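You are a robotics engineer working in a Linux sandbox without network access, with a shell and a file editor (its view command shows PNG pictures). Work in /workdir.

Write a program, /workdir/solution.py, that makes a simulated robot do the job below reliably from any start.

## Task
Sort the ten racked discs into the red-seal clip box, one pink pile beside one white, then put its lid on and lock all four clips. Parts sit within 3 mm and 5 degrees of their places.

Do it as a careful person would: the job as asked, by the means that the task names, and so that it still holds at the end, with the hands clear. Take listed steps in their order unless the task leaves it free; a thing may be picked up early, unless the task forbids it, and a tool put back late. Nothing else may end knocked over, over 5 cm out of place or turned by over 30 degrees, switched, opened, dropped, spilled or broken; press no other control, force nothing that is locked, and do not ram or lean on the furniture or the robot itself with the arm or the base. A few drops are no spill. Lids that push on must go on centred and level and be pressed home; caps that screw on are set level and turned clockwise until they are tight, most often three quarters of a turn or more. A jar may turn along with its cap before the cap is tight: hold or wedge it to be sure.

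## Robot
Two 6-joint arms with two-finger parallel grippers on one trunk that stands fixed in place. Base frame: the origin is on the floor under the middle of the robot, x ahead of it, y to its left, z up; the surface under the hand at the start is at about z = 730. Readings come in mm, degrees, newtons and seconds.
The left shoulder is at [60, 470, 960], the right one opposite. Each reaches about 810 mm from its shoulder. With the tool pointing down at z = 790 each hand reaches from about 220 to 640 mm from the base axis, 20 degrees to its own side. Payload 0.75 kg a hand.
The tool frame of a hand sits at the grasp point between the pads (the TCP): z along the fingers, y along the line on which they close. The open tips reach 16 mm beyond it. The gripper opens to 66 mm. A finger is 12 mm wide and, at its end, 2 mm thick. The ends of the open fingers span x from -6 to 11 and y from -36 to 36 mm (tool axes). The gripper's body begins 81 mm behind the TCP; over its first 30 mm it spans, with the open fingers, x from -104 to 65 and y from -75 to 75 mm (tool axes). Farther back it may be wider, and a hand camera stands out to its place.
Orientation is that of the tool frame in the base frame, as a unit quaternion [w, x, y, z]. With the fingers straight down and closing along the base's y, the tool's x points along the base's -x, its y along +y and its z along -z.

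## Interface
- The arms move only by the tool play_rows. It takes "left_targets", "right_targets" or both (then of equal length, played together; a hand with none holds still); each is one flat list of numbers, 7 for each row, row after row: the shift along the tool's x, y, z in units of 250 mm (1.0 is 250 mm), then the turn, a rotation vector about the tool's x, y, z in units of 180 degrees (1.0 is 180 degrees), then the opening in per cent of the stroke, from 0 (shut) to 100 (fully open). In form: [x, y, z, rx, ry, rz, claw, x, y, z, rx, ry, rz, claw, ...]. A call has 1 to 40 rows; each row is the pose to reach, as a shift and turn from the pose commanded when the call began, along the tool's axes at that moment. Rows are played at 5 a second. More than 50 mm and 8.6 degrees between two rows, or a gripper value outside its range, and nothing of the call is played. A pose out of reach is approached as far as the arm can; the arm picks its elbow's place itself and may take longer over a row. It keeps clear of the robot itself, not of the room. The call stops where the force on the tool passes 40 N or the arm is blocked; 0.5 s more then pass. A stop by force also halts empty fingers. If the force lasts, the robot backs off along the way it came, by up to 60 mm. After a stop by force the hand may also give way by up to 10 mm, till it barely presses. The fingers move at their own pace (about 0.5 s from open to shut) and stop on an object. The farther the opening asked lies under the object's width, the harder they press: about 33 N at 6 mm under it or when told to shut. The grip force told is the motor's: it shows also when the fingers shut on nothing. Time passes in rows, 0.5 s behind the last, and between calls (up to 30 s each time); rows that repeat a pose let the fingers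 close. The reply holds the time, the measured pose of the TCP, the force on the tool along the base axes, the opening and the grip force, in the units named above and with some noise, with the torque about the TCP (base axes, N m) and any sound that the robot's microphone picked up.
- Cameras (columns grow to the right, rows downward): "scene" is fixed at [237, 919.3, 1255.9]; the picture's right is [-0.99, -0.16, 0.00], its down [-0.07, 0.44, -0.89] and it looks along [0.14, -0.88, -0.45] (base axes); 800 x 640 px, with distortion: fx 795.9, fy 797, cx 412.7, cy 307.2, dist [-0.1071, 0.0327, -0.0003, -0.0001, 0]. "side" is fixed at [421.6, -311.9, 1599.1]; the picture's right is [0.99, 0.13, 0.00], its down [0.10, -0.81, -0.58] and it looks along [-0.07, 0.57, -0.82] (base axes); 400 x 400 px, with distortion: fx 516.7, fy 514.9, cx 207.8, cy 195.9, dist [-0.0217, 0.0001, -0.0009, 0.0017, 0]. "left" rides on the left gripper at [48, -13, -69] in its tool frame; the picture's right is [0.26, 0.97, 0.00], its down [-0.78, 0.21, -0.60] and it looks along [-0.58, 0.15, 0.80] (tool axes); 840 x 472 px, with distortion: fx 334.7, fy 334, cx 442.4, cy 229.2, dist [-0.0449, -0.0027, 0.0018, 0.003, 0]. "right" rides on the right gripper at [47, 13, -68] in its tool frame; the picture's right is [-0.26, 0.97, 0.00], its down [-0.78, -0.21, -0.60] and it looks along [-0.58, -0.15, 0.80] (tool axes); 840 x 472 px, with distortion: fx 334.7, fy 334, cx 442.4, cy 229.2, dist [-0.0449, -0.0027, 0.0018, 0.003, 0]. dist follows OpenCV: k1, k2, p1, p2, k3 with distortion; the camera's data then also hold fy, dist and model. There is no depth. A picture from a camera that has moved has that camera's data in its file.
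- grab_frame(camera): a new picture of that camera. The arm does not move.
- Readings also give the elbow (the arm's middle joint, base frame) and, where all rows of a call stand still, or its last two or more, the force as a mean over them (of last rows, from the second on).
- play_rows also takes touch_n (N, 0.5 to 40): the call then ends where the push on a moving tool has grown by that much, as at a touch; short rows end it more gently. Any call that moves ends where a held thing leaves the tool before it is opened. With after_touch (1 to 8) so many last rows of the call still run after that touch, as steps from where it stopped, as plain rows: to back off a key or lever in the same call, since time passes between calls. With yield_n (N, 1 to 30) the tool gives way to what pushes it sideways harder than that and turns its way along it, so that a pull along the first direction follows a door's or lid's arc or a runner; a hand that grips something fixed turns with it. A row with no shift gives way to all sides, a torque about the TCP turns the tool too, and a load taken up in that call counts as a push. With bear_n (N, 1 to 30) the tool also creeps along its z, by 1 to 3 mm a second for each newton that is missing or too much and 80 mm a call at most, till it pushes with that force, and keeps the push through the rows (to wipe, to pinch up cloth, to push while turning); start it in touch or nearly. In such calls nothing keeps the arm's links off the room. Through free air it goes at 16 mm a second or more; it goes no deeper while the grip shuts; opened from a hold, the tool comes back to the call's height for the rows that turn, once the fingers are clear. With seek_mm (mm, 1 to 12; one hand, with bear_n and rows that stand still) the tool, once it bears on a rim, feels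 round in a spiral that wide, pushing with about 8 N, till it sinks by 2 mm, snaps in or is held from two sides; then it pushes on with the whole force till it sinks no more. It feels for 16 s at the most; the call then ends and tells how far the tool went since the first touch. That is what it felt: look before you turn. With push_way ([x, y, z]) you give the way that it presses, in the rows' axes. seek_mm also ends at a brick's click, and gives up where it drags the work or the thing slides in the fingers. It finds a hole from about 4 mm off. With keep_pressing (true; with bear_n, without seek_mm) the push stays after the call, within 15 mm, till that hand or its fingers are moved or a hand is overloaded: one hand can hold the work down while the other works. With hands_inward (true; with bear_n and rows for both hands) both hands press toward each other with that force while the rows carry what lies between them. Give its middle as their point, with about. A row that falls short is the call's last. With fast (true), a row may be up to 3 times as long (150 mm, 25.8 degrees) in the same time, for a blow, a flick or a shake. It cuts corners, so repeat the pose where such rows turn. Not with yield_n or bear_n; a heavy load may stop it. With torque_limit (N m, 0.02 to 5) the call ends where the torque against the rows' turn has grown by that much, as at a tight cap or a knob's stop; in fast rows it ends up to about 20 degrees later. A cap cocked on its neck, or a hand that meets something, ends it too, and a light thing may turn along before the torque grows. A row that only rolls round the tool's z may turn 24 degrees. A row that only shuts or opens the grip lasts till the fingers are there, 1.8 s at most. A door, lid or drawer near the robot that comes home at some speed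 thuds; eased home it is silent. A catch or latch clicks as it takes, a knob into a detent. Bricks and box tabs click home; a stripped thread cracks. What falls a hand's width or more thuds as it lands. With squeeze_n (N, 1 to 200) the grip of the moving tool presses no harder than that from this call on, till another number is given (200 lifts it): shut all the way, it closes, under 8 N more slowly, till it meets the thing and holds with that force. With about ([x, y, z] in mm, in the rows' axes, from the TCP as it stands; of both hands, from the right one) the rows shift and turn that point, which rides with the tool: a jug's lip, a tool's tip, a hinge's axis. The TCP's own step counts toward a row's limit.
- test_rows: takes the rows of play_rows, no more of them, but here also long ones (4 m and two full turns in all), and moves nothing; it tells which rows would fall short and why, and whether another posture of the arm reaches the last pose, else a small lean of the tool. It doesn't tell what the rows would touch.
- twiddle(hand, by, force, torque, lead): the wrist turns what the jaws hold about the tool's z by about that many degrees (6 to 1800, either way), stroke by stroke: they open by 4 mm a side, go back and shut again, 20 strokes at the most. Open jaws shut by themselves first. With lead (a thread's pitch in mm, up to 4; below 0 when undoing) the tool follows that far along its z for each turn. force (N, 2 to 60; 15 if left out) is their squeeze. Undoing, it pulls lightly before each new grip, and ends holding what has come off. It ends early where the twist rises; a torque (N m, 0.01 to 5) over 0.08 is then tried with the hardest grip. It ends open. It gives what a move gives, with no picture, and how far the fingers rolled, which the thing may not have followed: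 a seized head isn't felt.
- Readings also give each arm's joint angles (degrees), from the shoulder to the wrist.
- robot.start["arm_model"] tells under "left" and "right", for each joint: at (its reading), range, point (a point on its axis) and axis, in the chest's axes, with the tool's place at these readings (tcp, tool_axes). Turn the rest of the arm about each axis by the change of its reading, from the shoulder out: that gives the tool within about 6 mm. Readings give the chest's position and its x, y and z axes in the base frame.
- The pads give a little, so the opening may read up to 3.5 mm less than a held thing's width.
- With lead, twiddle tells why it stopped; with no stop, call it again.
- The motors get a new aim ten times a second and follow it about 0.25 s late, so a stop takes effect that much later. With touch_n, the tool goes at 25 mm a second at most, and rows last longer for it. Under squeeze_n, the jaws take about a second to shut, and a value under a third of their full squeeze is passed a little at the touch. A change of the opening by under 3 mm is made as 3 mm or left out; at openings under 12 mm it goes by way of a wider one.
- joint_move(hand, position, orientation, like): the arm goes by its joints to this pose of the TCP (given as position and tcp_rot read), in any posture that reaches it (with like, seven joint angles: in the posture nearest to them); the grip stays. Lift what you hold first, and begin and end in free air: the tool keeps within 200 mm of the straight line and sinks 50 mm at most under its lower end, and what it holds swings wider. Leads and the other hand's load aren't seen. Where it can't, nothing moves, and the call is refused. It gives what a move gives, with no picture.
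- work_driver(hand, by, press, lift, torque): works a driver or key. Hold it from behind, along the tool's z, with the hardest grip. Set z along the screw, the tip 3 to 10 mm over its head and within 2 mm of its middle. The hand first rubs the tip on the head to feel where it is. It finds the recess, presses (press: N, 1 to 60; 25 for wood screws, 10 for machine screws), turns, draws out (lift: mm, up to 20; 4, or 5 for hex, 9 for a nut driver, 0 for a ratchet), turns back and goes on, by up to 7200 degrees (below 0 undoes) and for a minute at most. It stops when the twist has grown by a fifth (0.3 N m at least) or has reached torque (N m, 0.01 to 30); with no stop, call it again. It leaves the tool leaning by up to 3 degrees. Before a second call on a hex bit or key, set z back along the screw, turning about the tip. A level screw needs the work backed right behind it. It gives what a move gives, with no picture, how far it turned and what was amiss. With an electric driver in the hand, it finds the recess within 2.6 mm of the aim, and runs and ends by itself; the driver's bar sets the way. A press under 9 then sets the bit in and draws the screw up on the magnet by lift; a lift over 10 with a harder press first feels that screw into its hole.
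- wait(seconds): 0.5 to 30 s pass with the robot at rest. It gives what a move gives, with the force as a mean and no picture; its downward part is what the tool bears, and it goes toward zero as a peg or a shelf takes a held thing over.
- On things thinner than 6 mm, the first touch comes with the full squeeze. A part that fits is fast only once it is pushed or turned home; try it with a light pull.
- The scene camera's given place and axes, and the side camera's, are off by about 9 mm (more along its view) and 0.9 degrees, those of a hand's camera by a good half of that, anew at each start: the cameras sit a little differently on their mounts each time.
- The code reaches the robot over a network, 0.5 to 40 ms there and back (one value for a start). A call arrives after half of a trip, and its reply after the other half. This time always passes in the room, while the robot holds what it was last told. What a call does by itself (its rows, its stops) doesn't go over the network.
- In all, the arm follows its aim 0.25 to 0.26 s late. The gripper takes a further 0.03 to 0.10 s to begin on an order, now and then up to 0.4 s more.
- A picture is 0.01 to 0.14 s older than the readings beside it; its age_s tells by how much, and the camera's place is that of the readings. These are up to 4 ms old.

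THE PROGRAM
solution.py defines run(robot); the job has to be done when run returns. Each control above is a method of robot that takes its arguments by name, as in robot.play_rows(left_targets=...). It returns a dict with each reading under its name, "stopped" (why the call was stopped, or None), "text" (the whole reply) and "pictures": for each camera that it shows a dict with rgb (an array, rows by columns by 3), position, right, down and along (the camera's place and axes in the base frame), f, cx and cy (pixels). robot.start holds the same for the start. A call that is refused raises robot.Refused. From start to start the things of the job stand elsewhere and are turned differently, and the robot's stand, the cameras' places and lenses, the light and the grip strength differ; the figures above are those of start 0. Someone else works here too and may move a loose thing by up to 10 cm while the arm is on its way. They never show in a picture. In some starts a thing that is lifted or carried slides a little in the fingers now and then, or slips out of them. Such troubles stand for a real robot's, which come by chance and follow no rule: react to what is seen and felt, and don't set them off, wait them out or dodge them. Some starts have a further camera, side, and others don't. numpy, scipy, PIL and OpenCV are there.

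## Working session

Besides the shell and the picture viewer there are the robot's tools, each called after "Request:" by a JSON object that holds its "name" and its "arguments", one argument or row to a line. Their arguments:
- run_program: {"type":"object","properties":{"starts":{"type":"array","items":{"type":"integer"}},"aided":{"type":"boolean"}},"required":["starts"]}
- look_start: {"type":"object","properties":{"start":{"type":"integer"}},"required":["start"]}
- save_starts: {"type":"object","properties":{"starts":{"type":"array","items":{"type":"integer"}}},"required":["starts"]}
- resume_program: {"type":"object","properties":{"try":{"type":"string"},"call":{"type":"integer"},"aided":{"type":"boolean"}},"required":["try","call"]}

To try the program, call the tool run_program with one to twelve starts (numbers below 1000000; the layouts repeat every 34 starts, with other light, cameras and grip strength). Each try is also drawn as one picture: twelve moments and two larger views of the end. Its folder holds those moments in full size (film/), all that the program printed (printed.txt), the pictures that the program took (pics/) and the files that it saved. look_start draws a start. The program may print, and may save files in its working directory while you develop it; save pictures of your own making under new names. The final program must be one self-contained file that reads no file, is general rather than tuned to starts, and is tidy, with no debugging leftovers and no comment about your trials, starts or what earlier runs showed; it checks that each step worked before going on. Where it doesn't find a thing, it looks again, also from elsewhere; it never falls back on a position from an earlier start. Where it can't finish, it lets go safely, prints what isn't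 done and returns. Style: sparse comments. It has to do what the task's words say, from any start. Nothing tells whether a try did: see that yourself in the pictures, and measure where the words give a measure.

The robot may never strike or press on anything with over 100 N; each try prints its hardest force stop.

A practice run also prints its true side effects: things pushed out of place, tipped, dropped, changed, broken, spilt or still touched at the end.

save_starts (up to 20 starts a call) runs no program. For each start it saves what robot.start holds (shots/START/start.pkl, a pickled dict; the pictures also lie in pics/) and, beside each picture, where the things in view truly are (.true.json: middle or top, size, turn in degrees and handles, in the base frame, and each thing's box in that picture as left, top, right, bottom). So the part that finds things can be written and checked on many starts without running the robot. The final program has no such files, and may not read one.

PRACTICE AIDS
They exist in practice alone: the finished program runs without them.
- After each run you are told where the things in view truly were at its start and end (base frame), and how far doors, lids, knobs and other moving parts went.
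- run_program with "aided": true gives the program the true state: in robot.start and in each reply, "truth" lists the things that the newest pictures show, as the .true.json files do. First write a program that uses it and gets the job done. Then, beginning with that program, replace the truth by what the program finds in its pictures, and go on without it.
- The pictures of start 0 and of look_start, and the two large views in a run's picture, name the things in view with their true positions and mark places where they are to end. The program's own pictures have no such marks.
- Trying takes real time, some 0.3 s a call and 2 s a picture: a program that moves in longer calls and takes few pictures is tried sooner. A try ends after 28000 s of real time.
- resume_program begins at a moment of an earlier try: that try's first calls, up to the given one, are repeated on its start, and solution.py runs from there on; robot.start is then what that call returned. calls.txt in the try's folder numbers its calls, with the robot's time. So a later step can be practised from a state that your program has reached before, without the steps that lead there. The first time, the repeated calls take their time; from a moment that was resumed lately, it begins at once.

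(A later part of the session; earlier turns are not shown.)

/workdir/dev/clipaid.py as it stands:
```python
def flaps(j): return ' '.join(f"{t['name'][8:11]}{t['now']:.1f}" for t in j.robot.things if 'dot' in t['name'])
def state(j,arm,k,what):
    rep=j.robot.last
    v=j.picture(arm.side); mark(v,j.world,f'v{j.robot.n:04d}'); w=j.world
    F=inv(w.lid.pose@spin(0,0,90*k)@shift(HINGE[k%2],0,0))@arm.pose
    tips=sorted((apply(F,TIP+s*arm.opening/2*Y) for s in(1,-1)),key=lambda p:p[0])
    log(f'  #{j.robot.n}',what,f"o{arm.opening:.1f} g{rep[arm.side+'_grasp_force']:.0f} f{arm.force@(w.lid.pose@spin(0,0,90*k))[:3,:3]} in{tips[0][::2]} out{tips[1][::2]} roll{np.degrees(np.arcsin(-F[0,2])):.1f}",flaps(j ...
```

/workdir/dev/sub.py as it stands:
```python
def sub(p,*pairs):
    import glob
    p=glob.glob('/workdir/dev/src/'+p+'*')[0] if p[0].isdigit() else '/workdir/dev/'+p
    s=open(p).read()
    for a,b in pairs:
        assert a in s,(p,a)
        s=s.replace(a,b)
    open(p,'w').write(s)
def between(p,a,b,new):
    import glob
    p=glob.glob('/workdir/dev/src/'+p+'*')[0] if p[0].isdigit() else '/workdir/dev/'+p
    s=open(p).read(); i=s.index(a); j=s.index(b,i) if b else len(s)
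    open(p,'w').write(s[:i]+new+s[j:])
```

```bash
cd /workdir; sed -n '1,26p;41,47p;101,110p' dev/aid.py | cut -c1-260; cat dev/p1.py; grep -n 'click' runs/063_start147/log.txt | cut -c1-100; sed -n '478,496p' runs/063_start147/calls.txt | tr '\n' ';'; awk '/== #481/,/== #509/' runs/063_start147/log.txt | cut -c1-170
```

```text
import re,pickle,time,sys,types,os,traceback
np.set_printoptions(precision=1,suppress=True,linewidth=200)
_m=types.ModuleType('sol'); sys.modules['sol']=_m
def _register():
    for _n,_c in list(globals().items()):
        if isinstance(_c,type) and _c.__module__ in(__name__,'sol','builtins') and _n in('Arm','World','Thing','Disc','Job','Dbg','E','View','Trouble'):
            _c.__module__='sol'; setattr(_m,_n,_c)
_log=open('log.txt','w',buffering=1)
def log(*a): print(*a,file=_log)
def truth(rep):
    t=rep.get('truth',[]); return t['things'] if isinstance(t,dict) else t
class Proxy:
    def __init__(s,r,n=0): s._r=r; s.n=n; s.t=0; s.pic=0; s.reply=r.start; s.things=[]; s.known={re.sub(r'[-\d.]+','',l)[:25] for l in r.start['text'].split('\n')}
    def __getattr__(s,k):
        a=getattr(s._r,k)
        if k in('start','Refused'): return a
        def call(*x,**kw):
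            s.n+=1; rep=a(*x,**kw); s.reply=rep; s.t=rep.get("time_s",s.t)
            if k=='grab_frame': s.things=truth(rep); s.pic+=1
            extra=[l[:200] for l in rep['text'].split('\n') if 'heard' in l or re.sub(r'[-\d.]+','',l)[:25] not in s.known]
            s.known|={re.sub(r'[-\d.]+','',l)[:25] for l in extra}
            if extra or rep['stopped']: log(f'   #{s.n}',k,rep['stopped'],extra)
            return rep
        return call
    def names(s):
        w=s.world; return {w.racks[0]:'r0',w.racks[1]:'r1',w.box:'box',w.lid:'lid',w.disc:'disc',w.piles['pink']:'P',w.piles['white']:'W',w.wall:'wall'}
    def save(s,name):
        r=s.robot; s.robot=None; v=s.__dict__.pop('view',None); s.pic=r.pic; s.truth=r.things; _register(); pickle.dump(s,open(name+'.pkl','wb')); s.robot=r; s.view=v
    def look(s,arm,*a,**k):
        s.save(f'l{s.robot.n+1:04d}')
        s.ln=s.robot.n+1; b=arm.pose; t=time.process_time(); seen=super().look(arm,*a,**k); t=time.process_time()-t; s.report(arm,b,seen,t); return seen
def revive(robot,path):
    _register(); j=pickle.load(open(path,'rb')); j.robot=Proxy(robot,int(path[-8:-4])); return j
def guarded(f):
    try: f()
    except Done: pass
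    except Exception: log(traceback.format_exc()); print(traceback.format_exc()[-900:])
class E(Dbg):
    def take(s,reply): super().take(reply); a=s.arms['left']; log(reply['text'][:900] if reply['stopped'] else '',a.joints,a.command,a.force,a.pose[:3,3])
def run(robot):
    j=revive(robot,'/workdir/runs/060_start108/l0319.pkl'); j.__class__=E; j.robot.n=318; a=j.arms['left']; j.look(a)
    d=j.world.current; G=up(75)@disc_grip(d.drawn(0),180,-70)
    P=route(a,j.room(a),a.aim(G),20)
    for i,q in enumerate(P):
        try: j.follow(a,[q],rest=2)
        except Trouble as e: log('T',e); break
        finally:
            if i>=2: robot.grab_frame(camera='scene')
219:   #492 play_rows None ['heard: click']
224:   #507 play_rows None ['heard: click']
229:   #518 play_rows None ['heard: click']
234:   #533 play_rows None ['heard: click']
478 584.8 s play_rows;479 584.8 s grab_frame;480 588.5 s play_rows;481 588.5 s grab_frame;482 591.1 s play_rows;483 591.1 s grab_frame;484 592.3 s play_rows;485 593.4 s play_rows;486 594.6 s play_rows;487 594.6 s grab_frame;488 595.8 s play_rows;489 596.9 s play_rows;490 598.1 s play_rows;491 600.0 s play_rows;492 607.7 s play_rows;493 609.5 s play_rows;494 611.4 s play_rows;495 611.4 s grab_frame;496 616.4 s play_rows;== #481 lock_clip t=588 wall=628,13,-0.5,s12 
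  #483 r t0.1 o61.1 corr[-0.1  0.  -0.3] r0:24/30 lid:115/126 Elid[-6.3 -2.1 -1.2]
  #487 r t0.1 o61.1 corr[-0.   0.  -0.1] !r0:13/25 lid:110/123 Elid[-6.4 -2.3 -1.2]
   #492 play_rows None ['heard: click']
  #495 r t0.1 o45.3 corr[-0.3 -0.2 -0.4] r0:28/39 lid:108/125 Elid[-6.1 -2.5 -0.6]
== #495 lock_clip t=611 wall=628,13,-0.5,s12 
  #497 r t0.1 o60.5 corr[ 0.2 -0.2  0.1] !r0:12/13 r1:38/38 lid:67/78 Elid[-5.5 -1.8 -0.6]
  #500 r t0.1 o60.5 corr[ 0.1 -0.1 -0. ] r1:33/33 lid:65/75 Elid[-5.4 -1.6 -0.5]
   #507 play_rows None ['heard: click']
  #510 r t0.1 o37.5 corr[ 0.  -0.  -0.3] r1:28/28 lid:41/67 Elid[-5.6 -2.3 -0.5]
== #510 lock_clip t=634 wall=628,14,-0.5,s12 
  #512 r t0.1 o60.5 corr[ 0.5 -0.   0.2] r0:34/34 r1:43/43 lid:94/94 Elid[-5.7 -2.1 -0.5]
  #514 r t0.1 o60.5 corr[ 0.1 -0.1 -0. ] r0:36/36 r1:39/41 lid:97/97 Elid[-5.7 -2.1 -0.4]
   #518 play_rows None ['heard: click']
  #521 r t0.1 o45.6 corr[ 0.2 -0.2 -0.1] r0:27/27 r1:55/61 lid:94/96 Elid[-5.9 -1.5 -0.4]
== #521 lock_clip t=655 wall=628,14,-0.5,s12 
  #524 l t0.1 o61.1 corr[ 0.  -0.3 -0.4] !r0:10/10 r1:37/37 lid:71/71 Elid[-5.9 -1.3 -0.4]
  #528 l t0.1 o61.1 corr[-0.1  0.  -0.2] r1:35/35 lid:64/67 Elid[-5.8 -1.4 -0.4]
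   #533 play_rows None ['heard: click']
  #536 l t0.1 o45.6 corr[-0.  -0.2  0. ] r1:20/20 lid:61/74 Elid[-5.5 -1.2 -0.5]
== #536 inspect t=685 wall=628,13,-0.5,s12 
  #538 l t0.1 o65.7 corr[ 0.6  0.2 -0. ] r0:55/67 r1:30/30 lid:136/137 Elid[-5.5 -1.3 -0.5]
  #540 l t0.1 o65.7 corr[ 0.2  0.4 -0. ] r0:87/104 lid:109/129 Elid[-5.4 -1.6 -0.5]
  #542 l t0.1 o65.7 corr[-0.  -0.2 -0.1] r1:104/104 lid:144/144 Elid[-5.3 -1.5 -0.5]
  #544 l t0.1 o65.7 corr[0.3 0.4 0. ] r0:34/36 r1:24/24 lid:140/144 Elid[-5.2 -1.5 -0.5]
  #546 l t0.1 o65.7 corr[ 0.1 -0.2  0. ] r1:62/62 lid:131/131 Elid[-5.2 -1.5 -0.5]
```

```bash
cd /workdir; ls dev dev/src; wc -l dev/src/*.py; cat dev/mk.sh; ls runs | tail -20
```

```text
dev:
a1.py
a10.py
a2.py
a3.py
a4.py
a5.py
a6.py
a7.py
a8.py
a9.py
aid.py
armerr.pkl
base0.py
clipaid.py
clipstat.py
clipstat2.py
cyc.py
discs.py
e1.py
e10.py
e11.py
e12.py
e13.py
e14.py
e15.py
e16.py
e17.py
e18.py
e19.py
e2.py
e20.py
e21.py
e22.py
e23.py
e24.py
e3.py
e4.py
e5.py
e6.py
e7.py
e8.py
e9.py
finger.pkl
full.py
jolt.py
kraw.py
kst.py
kstat.py
lay.py
lg.sh
load.py
m.png
m1.png
mc.sh
mk.sh
mont.py
mounts.pkl
old
p1.py
phase.py
piles.py
plot.py
rep.py
seat.py
smoke.py
src
src_bak_ctx10
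src_bak_ctx5
src_bak_ctx8
src_bak_ctx9
sub.py
summ.py
sumr.py
sweep.py
t1.py
t_113.py
t_f.py
t_flaps.py
t_force.py
t_haze.py
t_haze2.py
t_lean.py
t_let.py
t_mount.py
t_mount2.py
t_mount3.py
t_mount4.py
t_plan.py
t_plan2.py
t_rack.py
t_rackfp.py
t_rackfp2.py
t_sc.py
t_sc2.py
t_search.py
t_slid.py
t_slip.py
t_slip2.py
t_survey.py
t_wall.py
t_wall2.py
t_wall3.py
t_wall4.py
t_wall5.py
t_wall6.py
tile.py
vis0.py

dev/src:
00_head.py
10_vision.py
20_arm.py
30_world.py
40_plan.py
50_robot.py
60_job.py
  119 dev/src/00_head.py
  309 dev/src/10_vision.py
  131 dev/src/20_arm.py
  357 dev/src/30_world.py
  157 dev/src/40_plan.py
  153 dev/src/50_robot.py
  740 dev/src/60_job.py
 1966 total
#!/bin/bash
cd /workdir; cat dev/src/*.py dev/aid.py dev/clipaid.py dev/$1.py > solution.py
062_start108
062_start111
062_start113
062_start116
062_start118
062_start119
062_start120
062_start122
062_start123
062_start124
062_start126
062_start127
063_start109
063_start113
063_start128
063_start129
063_start132
063_start134
063_start147
063_start87
```

```bash
cd /workdir; cat dev/src/00_head.py dev/src/10_vision.py dev/src/20_arm.py
```

```text
"""Sort the racked discs into the clip box, put its lid on and lock the clips.

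Lengths are in mm, angles in degrees, poses are 4 x 4 matrices.
"""
import contextlib
import itertools

import cv2
import numpy as np
from scipy.linalg import block_diag
from scipy.ndimage import maximum_filter1d
from scipy.spatial import ConvexHull, distance_matrix
from scipy.spatial.transform import Rotation

inv, norm = np.linalg.inv, np.linalg.norm
X, Y, Z = np.eye(3)
RNG = np.random.default_rng(0)
SIDES = ("left", "right")
TABLE, TABLE_EDGE = 730.0, 250.0
BENCH_EDGE, BENCH_TOP = 185.0, 835.0

DISC_R, DISC_T, DISC_PITCH = 35.0, 1.2, 1.5
SLOTS = (-72.0, -36.0, 0.0, 36.0, 72.0)
RACK = np.array([41.2, 90.3, 27.5])
DISC_IN_RACK = 45.0
BOX = np.array([79.5, 52.0, 60.0])
BOX_FLOOR = 2.2
PILE_X = 35.3
# The lid's frame lies in the plane of its seal.
LID = np.array([82.5, 55.0])
LID_ON_TABLE, LID_ON_BLOCK, LID_ON_BOX = 7.5, 48.25, 63.6
BLOCK = np.array([45.0, 25.0, 45.0])
HINGE = np.array([83.0, 54.4])
FLAP_HALF, FLAP_LENGTH = (28.7, 52.5), 21.0


class Trouble(Exception):
    """A step could not be done."""


# ---------------------------------------------------------------- geometry

def turn(v):
    return Rotation.from_rotvec(np.radians(v)).as_matrix()


def rotvec(R):
    return Rotation.from_matrix(R[:3, :3]).as_rotvec(degrees=True)


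def pose(R=np.eye(3), p=(0, 0, 0)):
    T = np.eye(4)
    T[:3, :3], T[:3, 3] = R, p
    return T


def shift(x, y, z):
    return pose(p=(x, y, z))


def up(height):
    return shift(0, 0, height)


def spin(x, y, z):
    return pose(turn((x, y, z)))


def twist(v):
    return pose(turn(v[3:]), v[:3])


def untwist(T):
    return np.r_[T[:3, 3], rotvec(T)]


def apply(T, P):
    return np.asarray(P, float) @ T[:3, :3].T + T[:3, 3]


def unit(v):
    return v / (norm(v, axis=-1, keepdims=True) + 1e-12)


def heading(T):
    return np.degrees(np.arctan2(T[1, 0], T[0, 0]))


def level(x, y, z, yaw):
    return pose(turn((0, 0, yaw)), (x, y, z))


def adjoint(T):
    """Turns a small motion of a frame into that of a frame which sits at T in it."""
    back, A = T[:3, :3].T, np.zeros((6, 6))
    A[:3, :3] = A[3:, 3:] = back
    A[:3, 3:] = back @ np.radians(np.cross(np.eye(3), T[:3, 3])).T
    return A


def blend(A, B, t):
    R = A[:3, :3] @ turn(t * rotvec(inv(A) @ B))
    return pose(R, A[:3, 3] + t * (B[:3, 3] - A[:3, 3]))


def gap(A, B):
    return norm(A[:3, 3] - B[:3, 3]), norm(rotvec(inv(A) @ B))


def grid(*axes):
    return np.stack(np.meshgrid(*axes, indexing="ij"), -1).reshape(-1, len(axes)).astype(float)


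def circle(radius, count):
    a = np.radians((np.arange(count) + 0.5) * 360 / count)
    return radius * np.c_[np.cos(a), 0 * a, np.sin(a)]


DOWN = spin(0, 180, 0)


# ------------------------------------------------------------------ vision

SOFTNESS = {"light": 0.4, "red": 1.2, "wood": 1.0, "any": 0.4}


class View:
    """A picture with its lens, the channels that show the things, and a mask."""

    def __init__(self, name, picture):
        self.name = name
        self.focal = np.array([picture["f"], picture.get("fy", picture["f"])])
        self.centre = np.array([picture["cx"], picture["cy"]])
        self.dist = np.array(picture.get("dist", np.zeros(5)), float)
        axes = np.array([picture["right"], picture["down"], picture["along"]]).T
        self.given = pose(Rotation.from_matrix(axes).as_matrix(), picture["position"])
        self.pose = self.given
        self.rgb = cv2.GaussianBlur(np.asarray(picture["rgb"], np.float32), (0, 0), 0.8)
        r, g, b = cv2.split(self.rgb)
        total = r + g + b + 30
        light = np.log(total)
        red = 2 * (r - g - np.maximum(g - b, 0)) / total
        wood = 3 * (g - b) / total
        self.channels = {"light": light, "red": red, "wood": wood,
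                         "any": cv2.merge([0.7 * light, red, wood])}
        self.floor = {name: 0.012 + 2.5 * grain(self.channels[name]) for name in ("light", "red", "wood")}
        self.floor["any"] = 1.2 * self.floor["light"]
        self.clear = np.zeros(light.shape, np.uint8)
        self.clear[4:-4, 4:-4] = 1

    def project(self, P):
        """Pixels of points given in the camera's frame."""
        z = np.maximum(P[..., 2], 1)
        x, y = P[..., 0] / z, P[..., 1] / z
        r = np.minimum(x * x + y * y, 2.6)
        k1, k2, p1, p2, k3 = self.dist
        g = 1 + r * (k1 + r * (k2 + r * k3))
        uv = np.stack([x * g + 2 * p1 * x * y + p2 * (r + 2 * x * x),
                       y * g + p1 * (r + 2 * y * y) + 2 * p2 * x * y], -1)
        return np.where(P[..., 2:] > 5, uv * self.focal + self.centre, -1000)

    def pixels(self, P):
        return self.project(apply(inv(self.pose), P))

    def shows(self, uv):
        return sample(self.clear, uv, cv2.INTER_NEAREST, cv2.BORDER_CONSTANT) > 0

    def median(self, channel, P):
        """A channel's value over those of the points that are in view; None if these are too few."""
        uv = self.pixels(P)
        uv = uv[self.shows(uv)]
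        return np.median(sample(self.channels[channel], uv)) if len(uv) >= 6 else None

    def breadth(self, disc):
        """How many pixels wide the face of a disc at this pose appears."""
        eye = self.pose[:3, 3] - disc[:3, 3]
        return 2 * DISC_R * self.focal[0] * abs(eye @ disc[:3, 1]) / (eye @ eye)

    def hide(self, P, margin=3):
        """Masks the convex hull of points given in the camera's frame."""
        P = P[P[:, 2] > 5]
        if len(P) > 2:
            hull = cv2.convexHull(np.clip(self.project(P), -4000, 4000).astype(np.int32))
            cv2.fillConvexPoly(self.clear, hull, 0)
            cv2.polylines(self.clear, [hull], True, 0, 2 * margin + 1)


def grain(image):
    image = cv2.blur(image, (1, 4))
    return 1.48 * float(np.median(abs(image[::3, 2:] - image[::3, :-2])))


def sample(image, uv, how=cv2.INTER_LINEAR, border=cv2.BORDER_REPLICATE):
    grid = uv.reshape(-1, uv.shape[-2], 2).astype(np.float32)
    out = cv2.remap(image, grid, None, how, borderMode=border)
    return out.reshape(uv.shape[:-1] + image.shape[2:])


class Edges:
    """Points on an outline, with tangents and directions to the brighter side."""

    def __init__(self, channel, points, tangents, inward):
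        self.channel = channel
        self.points, self.tangents, self.inward = points, tangents, inward

    def only(self, keep):
        return Edges(self.channel, self.points[keep], self.tangents[keep], self.inward[keep])

    def moved(self, T):
        R = T[:3, :3].T
        return Edges(self.channel, apply(T, self.points), self.tangents @ R, self.inward @ R)


class Match:
    """Edge strength across an outline, as seen with the thing at T in the camera's frame."""

    def __init__(self, view, edges, T, reach):
        seen = edges.moved(T)
        uv = view.project(seen.points)
        along = unit(view.project(seen.points + 0.1 * seen.tangents) - uv)
        normal = along[:, ::-1] * (-1, 1)
        normal *= np.sign(((view.project(seen.points + 0.1 * seen.inward) - uv) * normal).sum(1))[:, None]
        self.visible = view.shows(uv)
        scale = view.focal[0] / max(np.median(seen.points[:, 2]), 60)
        reach = max(reach, round(1.2 * scale))
        self.offsets = np.arange(-reach, reach + 0.1, 0.5)
        k = int(np.clip(round(2 * SOFTNESS[edges.channel] * scale), 2, 5))
        line = uv[:, None] + np.arange(-2 * reach - k, 2 * reach + k + 1)[:, None] * normal[:, None] / 2
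        profile = sum(sample(view.channels[edges.channel], line + t * along[:, None])
                      for t in (-1.5, 0, 1.5)) / 3
        step = (profile[:, 2 * k:] - profile[:, :-2 * k]) / view.floor[edges.channel]
        self.strength = (norm(step, axis=2) if step.ndim == 3 else step) * view.shows(line[:, k:-k])
        slope = np.stack([((view.project(seen.points + 0.01 * e) - uv) * normal).sum(1) / 0.01
                          for e in np.eye(3)], 1)
        own = slope @ T[:3, :3]
        self.by_camera = -np.c_[slope, np.radians(np.cross(seen.points, slope))]
        self.by_thing = np.c_[own, np.radians(np.cross(edges.points, own))]

        a, b, c = self.strength[:, :-2], self.strength[:, 1:-1], self.strength[:, 2:]
        peaks = np.where((b >= a) & (b >= c) & (b > 1), b * np.exp(-0.5 * (self.offsets[1:-1] / reach) ** 2), 0)
        i = peaks.argmax(1)
        a, b, c = (v[np.arange(len(i)), i] for v in (a, b, c))
        self.error = self.offsets[i + 1] + 0.5 * np.clip(0.5 * (a - c) / np.minimum(a - 2 * b + c, -1e-6), -1, 1)
        self.found = self.visible & peaks.any(1)
        self.weight = self.found * np.clip(b / 2.5, 0, 1) / (1 + (3 * self.error / reach) ** 2) ** 2
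        self.good = self.found & (abs(self.error) < max(0.7 + 0.25 * k, 0.9 * scale))
        self.side = np.rint(np.arctan2(edges.tangents[:, 1], edges.tangents[:, 0]) / (np.pi / 2)) % 4
        self.normal = normal

    def weakest(self, groups):
        """The least share of good points among the groups that are well in view."""
        parts = [self.good[self.visible & (groups == group)] for group in set(groups)]
        return min((part.mean() for part in parts if len(part) >= 10), default=1.0)


def settle(matches, prior, start=None, spread=0.0):
    """Fits a state with covariance prior to the edges that matches(state, reach) yields.

    matches gives (Match, Jacobian) pairs. Returns the state, its covariance and the last pairs.
    """
    n = len(prior)
    state = np.zeros(n) if start is None else start
    root = np.linalg.cholesky(prior + 1e-9 * np.eye(n))
    for reach in (6, 4, 3, 2, 2) if spread < 6 else (9, 6, 4, 3, 2, 2):
        pairs = matches(state, reach)
        J = np.vstack([j for _, j in pairs]) @ root
        w = np.concatenate([m.weight for m, _ in pairs])
        e = np.concatenate([m.error for m, _ in pairs])
        white = np.linalg.solve(root, state)
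        cover = inv(np.eye(n) + J.T @ (J * w[:, None]))
        state = state + root @ cover @ (J.T @ (w * e) - white)
    return state, root @ cover @ root.T, matches(state, 2)


def gamble(matches, prior, state, most=60):
    """Draws states from the prior and homes in on the one whose edges lie best on the picture's."""
    root = np.linalg.cholesky(prior + 1e-9 * np.eye(len(prior)))
    pairs = matches(state, 2)
    J = np.vstack([j[m.visible] for m, j in pairs]) @ root
    if len(J) < 8:
        return state, 0.0
    _, size, axes = np.linalg.svd(J / np.sqrt(len(J)), full_matrices=False)
    spread = norm(size)
    if spread < 1.2:
        return state, spread
    reach = int(min(most, 4 * spread + 3))
    pairs = matches(state, reach)
    merit = np.clip(np.vstack([m.strength[m.visible] for m, _ in pairs]) / 3, 0, 1)
    thin = slice(None, None, max(1, len(J) // 200))
    merit, J = merit[thin], J[thin]
    axes, size = axes[size > 0.4], size[size > 0.4]
    J, home = J @ axes.T, axes @ np.linalg.solve(root, state)
    rows = np.arange(len(J))
    best, width = np.zeros((1, len(axes))), 1.3 * size
    for blur in (9, 5, 3, 1.5, 0.7):
        blur = min(blur, spread / 2)
        wide = maximum_filter1d(merit, int(2 * blur) * 2 + 1, axis=1)
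        wide = np.pad(wide - wide.mean(1, keepdims=True), ((0, 0), (1, 1)))
        draws = best[RNG.integers(len(best), size=4000 if spread > 6 else 800)]
        draws = np.vstack([best, draws + RNG.normal(size=draws.shape) * width / size])
        index = np.clip(np.rint(2 * (draws @ J.T + reach)) + 1, 0, wide.shape[1] - 1).astype(int)
        score = wide[rows, index].sum(1) - 0.5 * ((draws + home) ** 2).sum(1)
        best, width = draws[np.argsort(-score)[:25]], np.minimum(size, 0.6 * blur)
    return state + root @ axes.T @ best[0], spread


def agreement(pairs):
    """The share of the visible outline that lies on edges, and how many of its points do."""
    good = sum(int(m.good.sum()) for m, _ in pairs)
    return good / max(1, sum(int(m.visible.sum()) for m, _ in pairs)), good


# ---------------------------------------------------------------- outlines

def ring(hx, hy, radius):
    points, normals = [], []
    for k in range(4):
        a, b = (hx, hy) if k % 2 == 0 else (hy, hx)
        R = turn((0, 0, 90 * k))
        for t in np.linspace(-1, 1, 14 if k % 2 == 0 else 20):
            points.append(R @ (a, t * (b - radius - 2), 0))
            normals.append(R[:, 0])
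        for t in (22.5, 45, 67.5):
            d = turn((0, 0, t))[:, 0]
            points.append(R @ ((a - radius, b - radius, 0) + radius * d))
            normals.append(R @ d)
    return np.array(points), np.array(normals)


def band(channel, outer, inner):
    """Outline of a bright band; each border is half length, half width, radius, top, bottom."""
    borders = [(*ring(*size[:3]), size[3], size[4], sign) for size, sign in ((outer, 1), (inner, -1))]

    def outline(eye):
        parts = []
        for P, N, top, bottom, sign in borders:
            height = np.where(((eye - P) * N).sum(1) * sign > 0, bottom, top)
            parts.append((P + height[:, None] * Z, np.cross(Z, N), -sign * N))
        return Edges(channel, *map(np.vstack, zip(*parts)))
    return outline


def disc_outline(eye):
    """A disc lies in the xz plane of its frame."""
    out = circle(1, 60)
    P = DISC_R * out
    face = np.sign(eye[1]) * np.where(((eye - P) * out).sum(1) > 0, -1, 1)
    return Edges("any", P + face[:, None] * DISC_T / 2 * Y, np.cross(Y, out), -out)


def rack_outline(eye):
    parts = []
    for k in range(4):
        a, b = RACK[:2] if k % 2 == 0 else RACK[1::-1]
        out, along, _ = turn((0, 0, 90 * k)).T
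        near = eye @ out > a
        t = np.linspace(-0.92, 0.92, 32 if k % 2 == 0 else 20)[:, None]
        parts.append((a * out + t * b * along + (0 if near else RACK[2]) * Z,
                      0 * t + along, 0 * t + (Z if near else -out)))
    return Edges("wood", *map(np.vstack, zip(*parts)))


OUTLINES = {"box": band("light", (79.5, 52.0, 12.2, 58.3, 56.5), (74.4, 46.9, 9.4, 60.4, 55.0)),
            "lid": band("red", (79.8, 52.4, 13.2, 0, 0), (73.4, 46.2, 9.2, 0.1, -0.2)),
            "disc": disc_outline, "rack": rack_outline}


def crossing(T, axis, eye, P):
    """Where the sight lines from P to the eye cross a plane of the frame T, if they do."""
    eye, P = apply(inv(T), eye), apply(inv(T), P)
    t = P[:, axis] / (P[:, axis] - eye[axis] + 1e-9)
    between = (t > 0) & (t < 1) & (abs(P[:, axis]) > 3)
    return np.where(between[:, None], P + t[:, None] * (eye - P), 1e4)


def behind_disc(T, eye, P):
    return norm(crossing(T, 1, eye, P), axis=1) < DISC_R + 2


def behind_lid(T, eye, P):
    hit = abs(crossing(T, 2, eye, P)[:, :2])
    return ((hit < LID + 3).all(1) | (hit < (HINGE[0] + FLAP_LENGTH + 2, FLAP_HALF[0] + 2)).all(1)
            | (hit < (FLAP_HALF[1] + 2, HINGE[1] + FLAP_LENGTH + 2)).all(1))


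# Three straight edges of the finger on the tool's +y side, with the jaws shut.
FINGER_LINES = (((8.06, 3.07, 14.83), (15.14, 18.25, -20.21), 14, (-0.7, -0.7, -0.3)),
                ((6.0, 0.04, 16.83), (0.0, 0.17, 16.75), 5, (0, 1, -0.3)),
                ((-3.71, 0.54, 11.86), (-23.95, 6.14, -44.22), 22, (0.6, 1, 0)))
FINGER_HULLS = (np.array([(x, y, z) for x in (-2.5, 8.5) for y, z in ((-0.5, 17.5), (2.5, 17.5))]
                         + [(x, y, -21) for x in (-17, 16) for y in (3, 19)]),
                np.array([(x, y, z) for y in (4, 28) for x, z in
                          ((15, -21), (25, -33), (30, -44), (29, -54), (24, -62), (-30, -60), (-26, -46))]
                         + [(-17, 3, -21), (-17, 19, -21), (16, 3, -21), (16, 19, -21)], float))
TIP = np.array([2.9, 0.0, 16.6])


def finger_outline(opening):
    parts = []
    for (a, b, n, inward), sign in itertools.product(FINGER_LINES, (1, -1)):
        t, mirror = np.linspace(0, 1, n)[:, None], np.array([1, sign, 1])
        way = np.subtract(b, a)
        parts.append(((a + t * way + opening / 2 * Y) * mirror, 0 * t + unit(way) * mirror,
                      0 * t - np.multiply(inward, mirror)))
    return Edges("any", *map(np.vstack, zip(*parts)))


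def fit_mount(shots, mount):
    """The hand camera's true pose on the tool, from (view, opening) pairs that show the fingers."""
    across, along = np.arange(-13, 13.1, 1.0), np.arange(-26, 26.1, 2.0)
    moves = np.stack(np.meshgrid(across, across, along), -1).reshape(-1, 3)
    score = 0
    for view, opening in shots:
        edges = finger_outline(opening)
        normal = Match(view, edges, inv(mount), 2).normal
        uv = view.project(apply(inv(mount), edges.points) - moves[:, None])
        light = cv2.GaussianBlur(view.channels["light"], (0, 0), 1.5)
        # A finger's face may shine nearly as bright as the wall, so beyond a true edge the picture has to be plain.
        inside, outside, beyond = (sample(light, uv + k * normal) for k in (-4, 4, 16))
        score += (np.clip(outside - inside, -0.15, 0.15) - np.minimum(abs(beyond - outside), 0.15)).mean(1)

    def matches(state, reach):
        found = [Match(v, finger_outline(o), inv(mount @ twist(state)), reach) for v, o in shots]
        return [(m, m.by_camera) for m in found]

    prior = np.diag(np.square([5, 5, 9, 0.5, 0.5, 0.5])) * 4
    state, _, pairs = settle(matches, prior, np.r_[moves[score.argmax()], 0, 0, 0])
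    return mount @ twist(state), agreement(pairs)[0]


# -------------------------------------------------------------------- arms

UPPER, FORE, HAND, KINK = np.hypot(300, 60), 300.0, 200.0, np.degrees(np.arctan2(60, 300))
STROKE = 66.0
JOINT_LOW = np.array([-170, -95, 22, -165, 14, -166])
JOINT_HIGH = np.array([170, 72 + KINK, 160, 165, 118, 166])
JOINT_MIDDLE = np.array([0, 30, 90, 0, 60, 0])
STIFFNESS = np.array([67, 250, 230, 30, 50, 8.0])
# Errors of the readings: joint offsets, joint gains, a shift of the tool, and a rest that varies with posture.
REST_DOUBT = np.array([0.07, 0.06, 0.07, 0.14, 0.14, 0.14])
ARM_DOUBT = np.r_[1.8, 1.2, 1.5, 3.5, 4.0, 3.0, [0.7] * 6, 0.7, 0.7, 3.0, REST_DOUBT]


def about(axis, angle):
    c, s = np.cos(np.radians(angle)), np.sin(np.radians(angle))
    return np.array([[c, 0, s], [0, 1, 0], [-s, 0, c]] if axis == "y" else [[c, -s, 0], [s, c, 0], [0, 0, 1]])


class Arm:
    """Kinematics of one arm, and what is known of how it differs from its readings."""

    def __init__(self, side, start):
        self.side = side
        self.shoulder = np.add(start["chest position"], start["arm_model"][side]["point"][1])
        self.read(start)
        self.command = self.joints.copy()
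        self.asked = self.opening
        self.given_mount = inv(self.forward(self.joints)) @ View(side, start["pictures"][side]).given
        self.error = np.zeros(len(ARM_DOUBT))
        self.trim = np.zeros((2, 6))
        self.in_step = False
        self.whim = 0.0

    def read(self, reply):
        w, x, y, z = reply[self.side + "_tcp_rot"]
        T = pose(Rotation.from_quat([x, y, z, w]).as_matrix(), reply[self.side + "_position"])
        self.joints = self.inverse(T)
        self.opening = reply[self.side + "_gripper_width"]
        self.force = np.array(reply[self.side + "_wrist_force"])

    def elbow(self, q):
        return self.shoulder + about("z", q[0]) @ about("y", q[1])[:, 2] * UPPER

    def forward(self, q):
        R = about("z", q[0]) @ about("y", q[1] + q[2])
        wrist = self.elbow(q) + R[:, 2] * FORE
        R = R @ about("z", q[3]) @ about("y", q[4]) @ about("z", q[5])
        return pose(R, wrist + R[:, 2] * HAND)

    def inverse(self, T):
        """Joint angles with the elbow up; out of reach, those of the stretched arm."""
        w = T[:3, 3] - T[:3, 2] * HAND - self.shoulder
        waist, out = np.degrees(np.arctan2(w[1], w[0])), np.hypot(w[0], w[1])
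        bend = np.arccos(np.clip((w @ w - UPPER ** 2 - FORE ** 2) / (2 * UPPER * FORE), -1, 1))
        lean = np.arctan2(out, w[2]) - np.arctan2(FORE * np.sin(bend), UPPER + FORE * np.cos(bend))
        M = (about("z", waist) @ about("y", np.degrees(lean + bend))).T @ T[:3, :3]
        return np.r_[waist, np.degrees([lean, bend, np.arctan2(M[1, 2], M[0, 2]),
                                        np.arccos(np.clip(M[2, 2], -1, 1)), np.arctan2(M[2, 1], -M[2, 0])])]

    def true_joints(self, q, error):
        return q + error[:6] + error[6:12] * np.radians(q - JOINT_MIDDLE) + error[15:]

    def true_pose(self, q):
        return self.forward(self.true_joints(q, self.error)) @ shift(*self.error[12:15])

    @property
    def pose(self):
        return self.true_pose(self.joints)

    @property
    def stretched(self):
        return self.joints[2] < JOINT_LOW[2]

    def locate(self, change):
        """The tool's true pose with a change to the errors, and how it varies with them."""
        error = self.error + change
        q, end = self.true_joints(self.joints, error), shift(*error[12:15])
        T = self.forward(q) @ end
        J = np.array([untwist(inv(T) @ self.forward(q + 0.01 * e) @ end) / 0.01 for e in np.eye(6)]).T
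        return T, np.c_[J, J * np.radians(self.joints - JOINT_MIDDLE), np.eye(6, 3), J]

    def aim(self, T):
        """The readings at which the tool truly has pose T."""
        q = wanted = self.inverse(T @ shift(*-self.error[12:15]))
        for _ in range(2):
            q = q + wanted - self.true_joints(q, self.error)
        return q

    def reaches(self, q):
        return bool((q > JOINT_LOW).all() and (q < JOINT_HIGH).all())

    def bearing(self, T, force):
        """The command at which the fingertips, held up at pose T, press with this force."""
        q = self.aim(T)
        at = apply(self.forward(q), TIP)
        J = np.array([apply(self.forward(q + 0.01 * e), TIP) - at for e in np.eye(6)]) / np.radians(10)
        return q - self.lags(q).mean(0) + np.degrees(J @ force / STIFFNESS)

    def lags(self, q):
        """How far each joint rests from its command after turning forward, and after turning back."""
        def energy(q):
            T = self.forward(q)
            return 1.2 * self.elbow(q)[2] + 0.5 * apply(T, (0, 0, -HAND))[2] + 0.9 * apply(T, (-8, 0, -110))[2]

        rest = energy(q)
        load = np.array([rest - energy(q + 0.01 * e) for e in np.eye(6)]) / np.radians(0.01) / 300
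        middle = np.array([0, 0.22, 0.16, 0, -0.05, 0]) + load * (0, 0.31, 0.21, 2.6, 1.5, 0)
        play = np.array([0.17, 0.4, 0.5, 0.25, 0.27, 0.2]) + load * (0, 0.13, 0, 0, 0, 0)
        return np.array([middle - play, middle + play]) + self.trim

    def commands(self, path):
        """Commands that lead the sticky joints along a path of readings."""
        q, command, out = self.joints.copy(), self.command.copy(), []
        for i, goal in enumerate(path):
            if i % 4 == 0 or i == len(path) - 1:
                lags = self.lags(goal)
            moves = abs(goal - q) > 0.03
            command = np.where(moves, goal - np.where(goal > q, lags[0], lags[1]), command)
            q = np.where(moves, goal, q)
            out.append(command)
        return out

    def rows(self, commands, openings):
        home = inv(self.forward(self.command))
        rows = []
        for q, opening in zip(commands, openings):
            step = untwist(home @ self.forward(q))
            rows += [*step[:3] / 250, *step[3:] / 180, np.clip(100 * opening / STROKE, 0, 100)]
        return [float(v) for v in rows]
```

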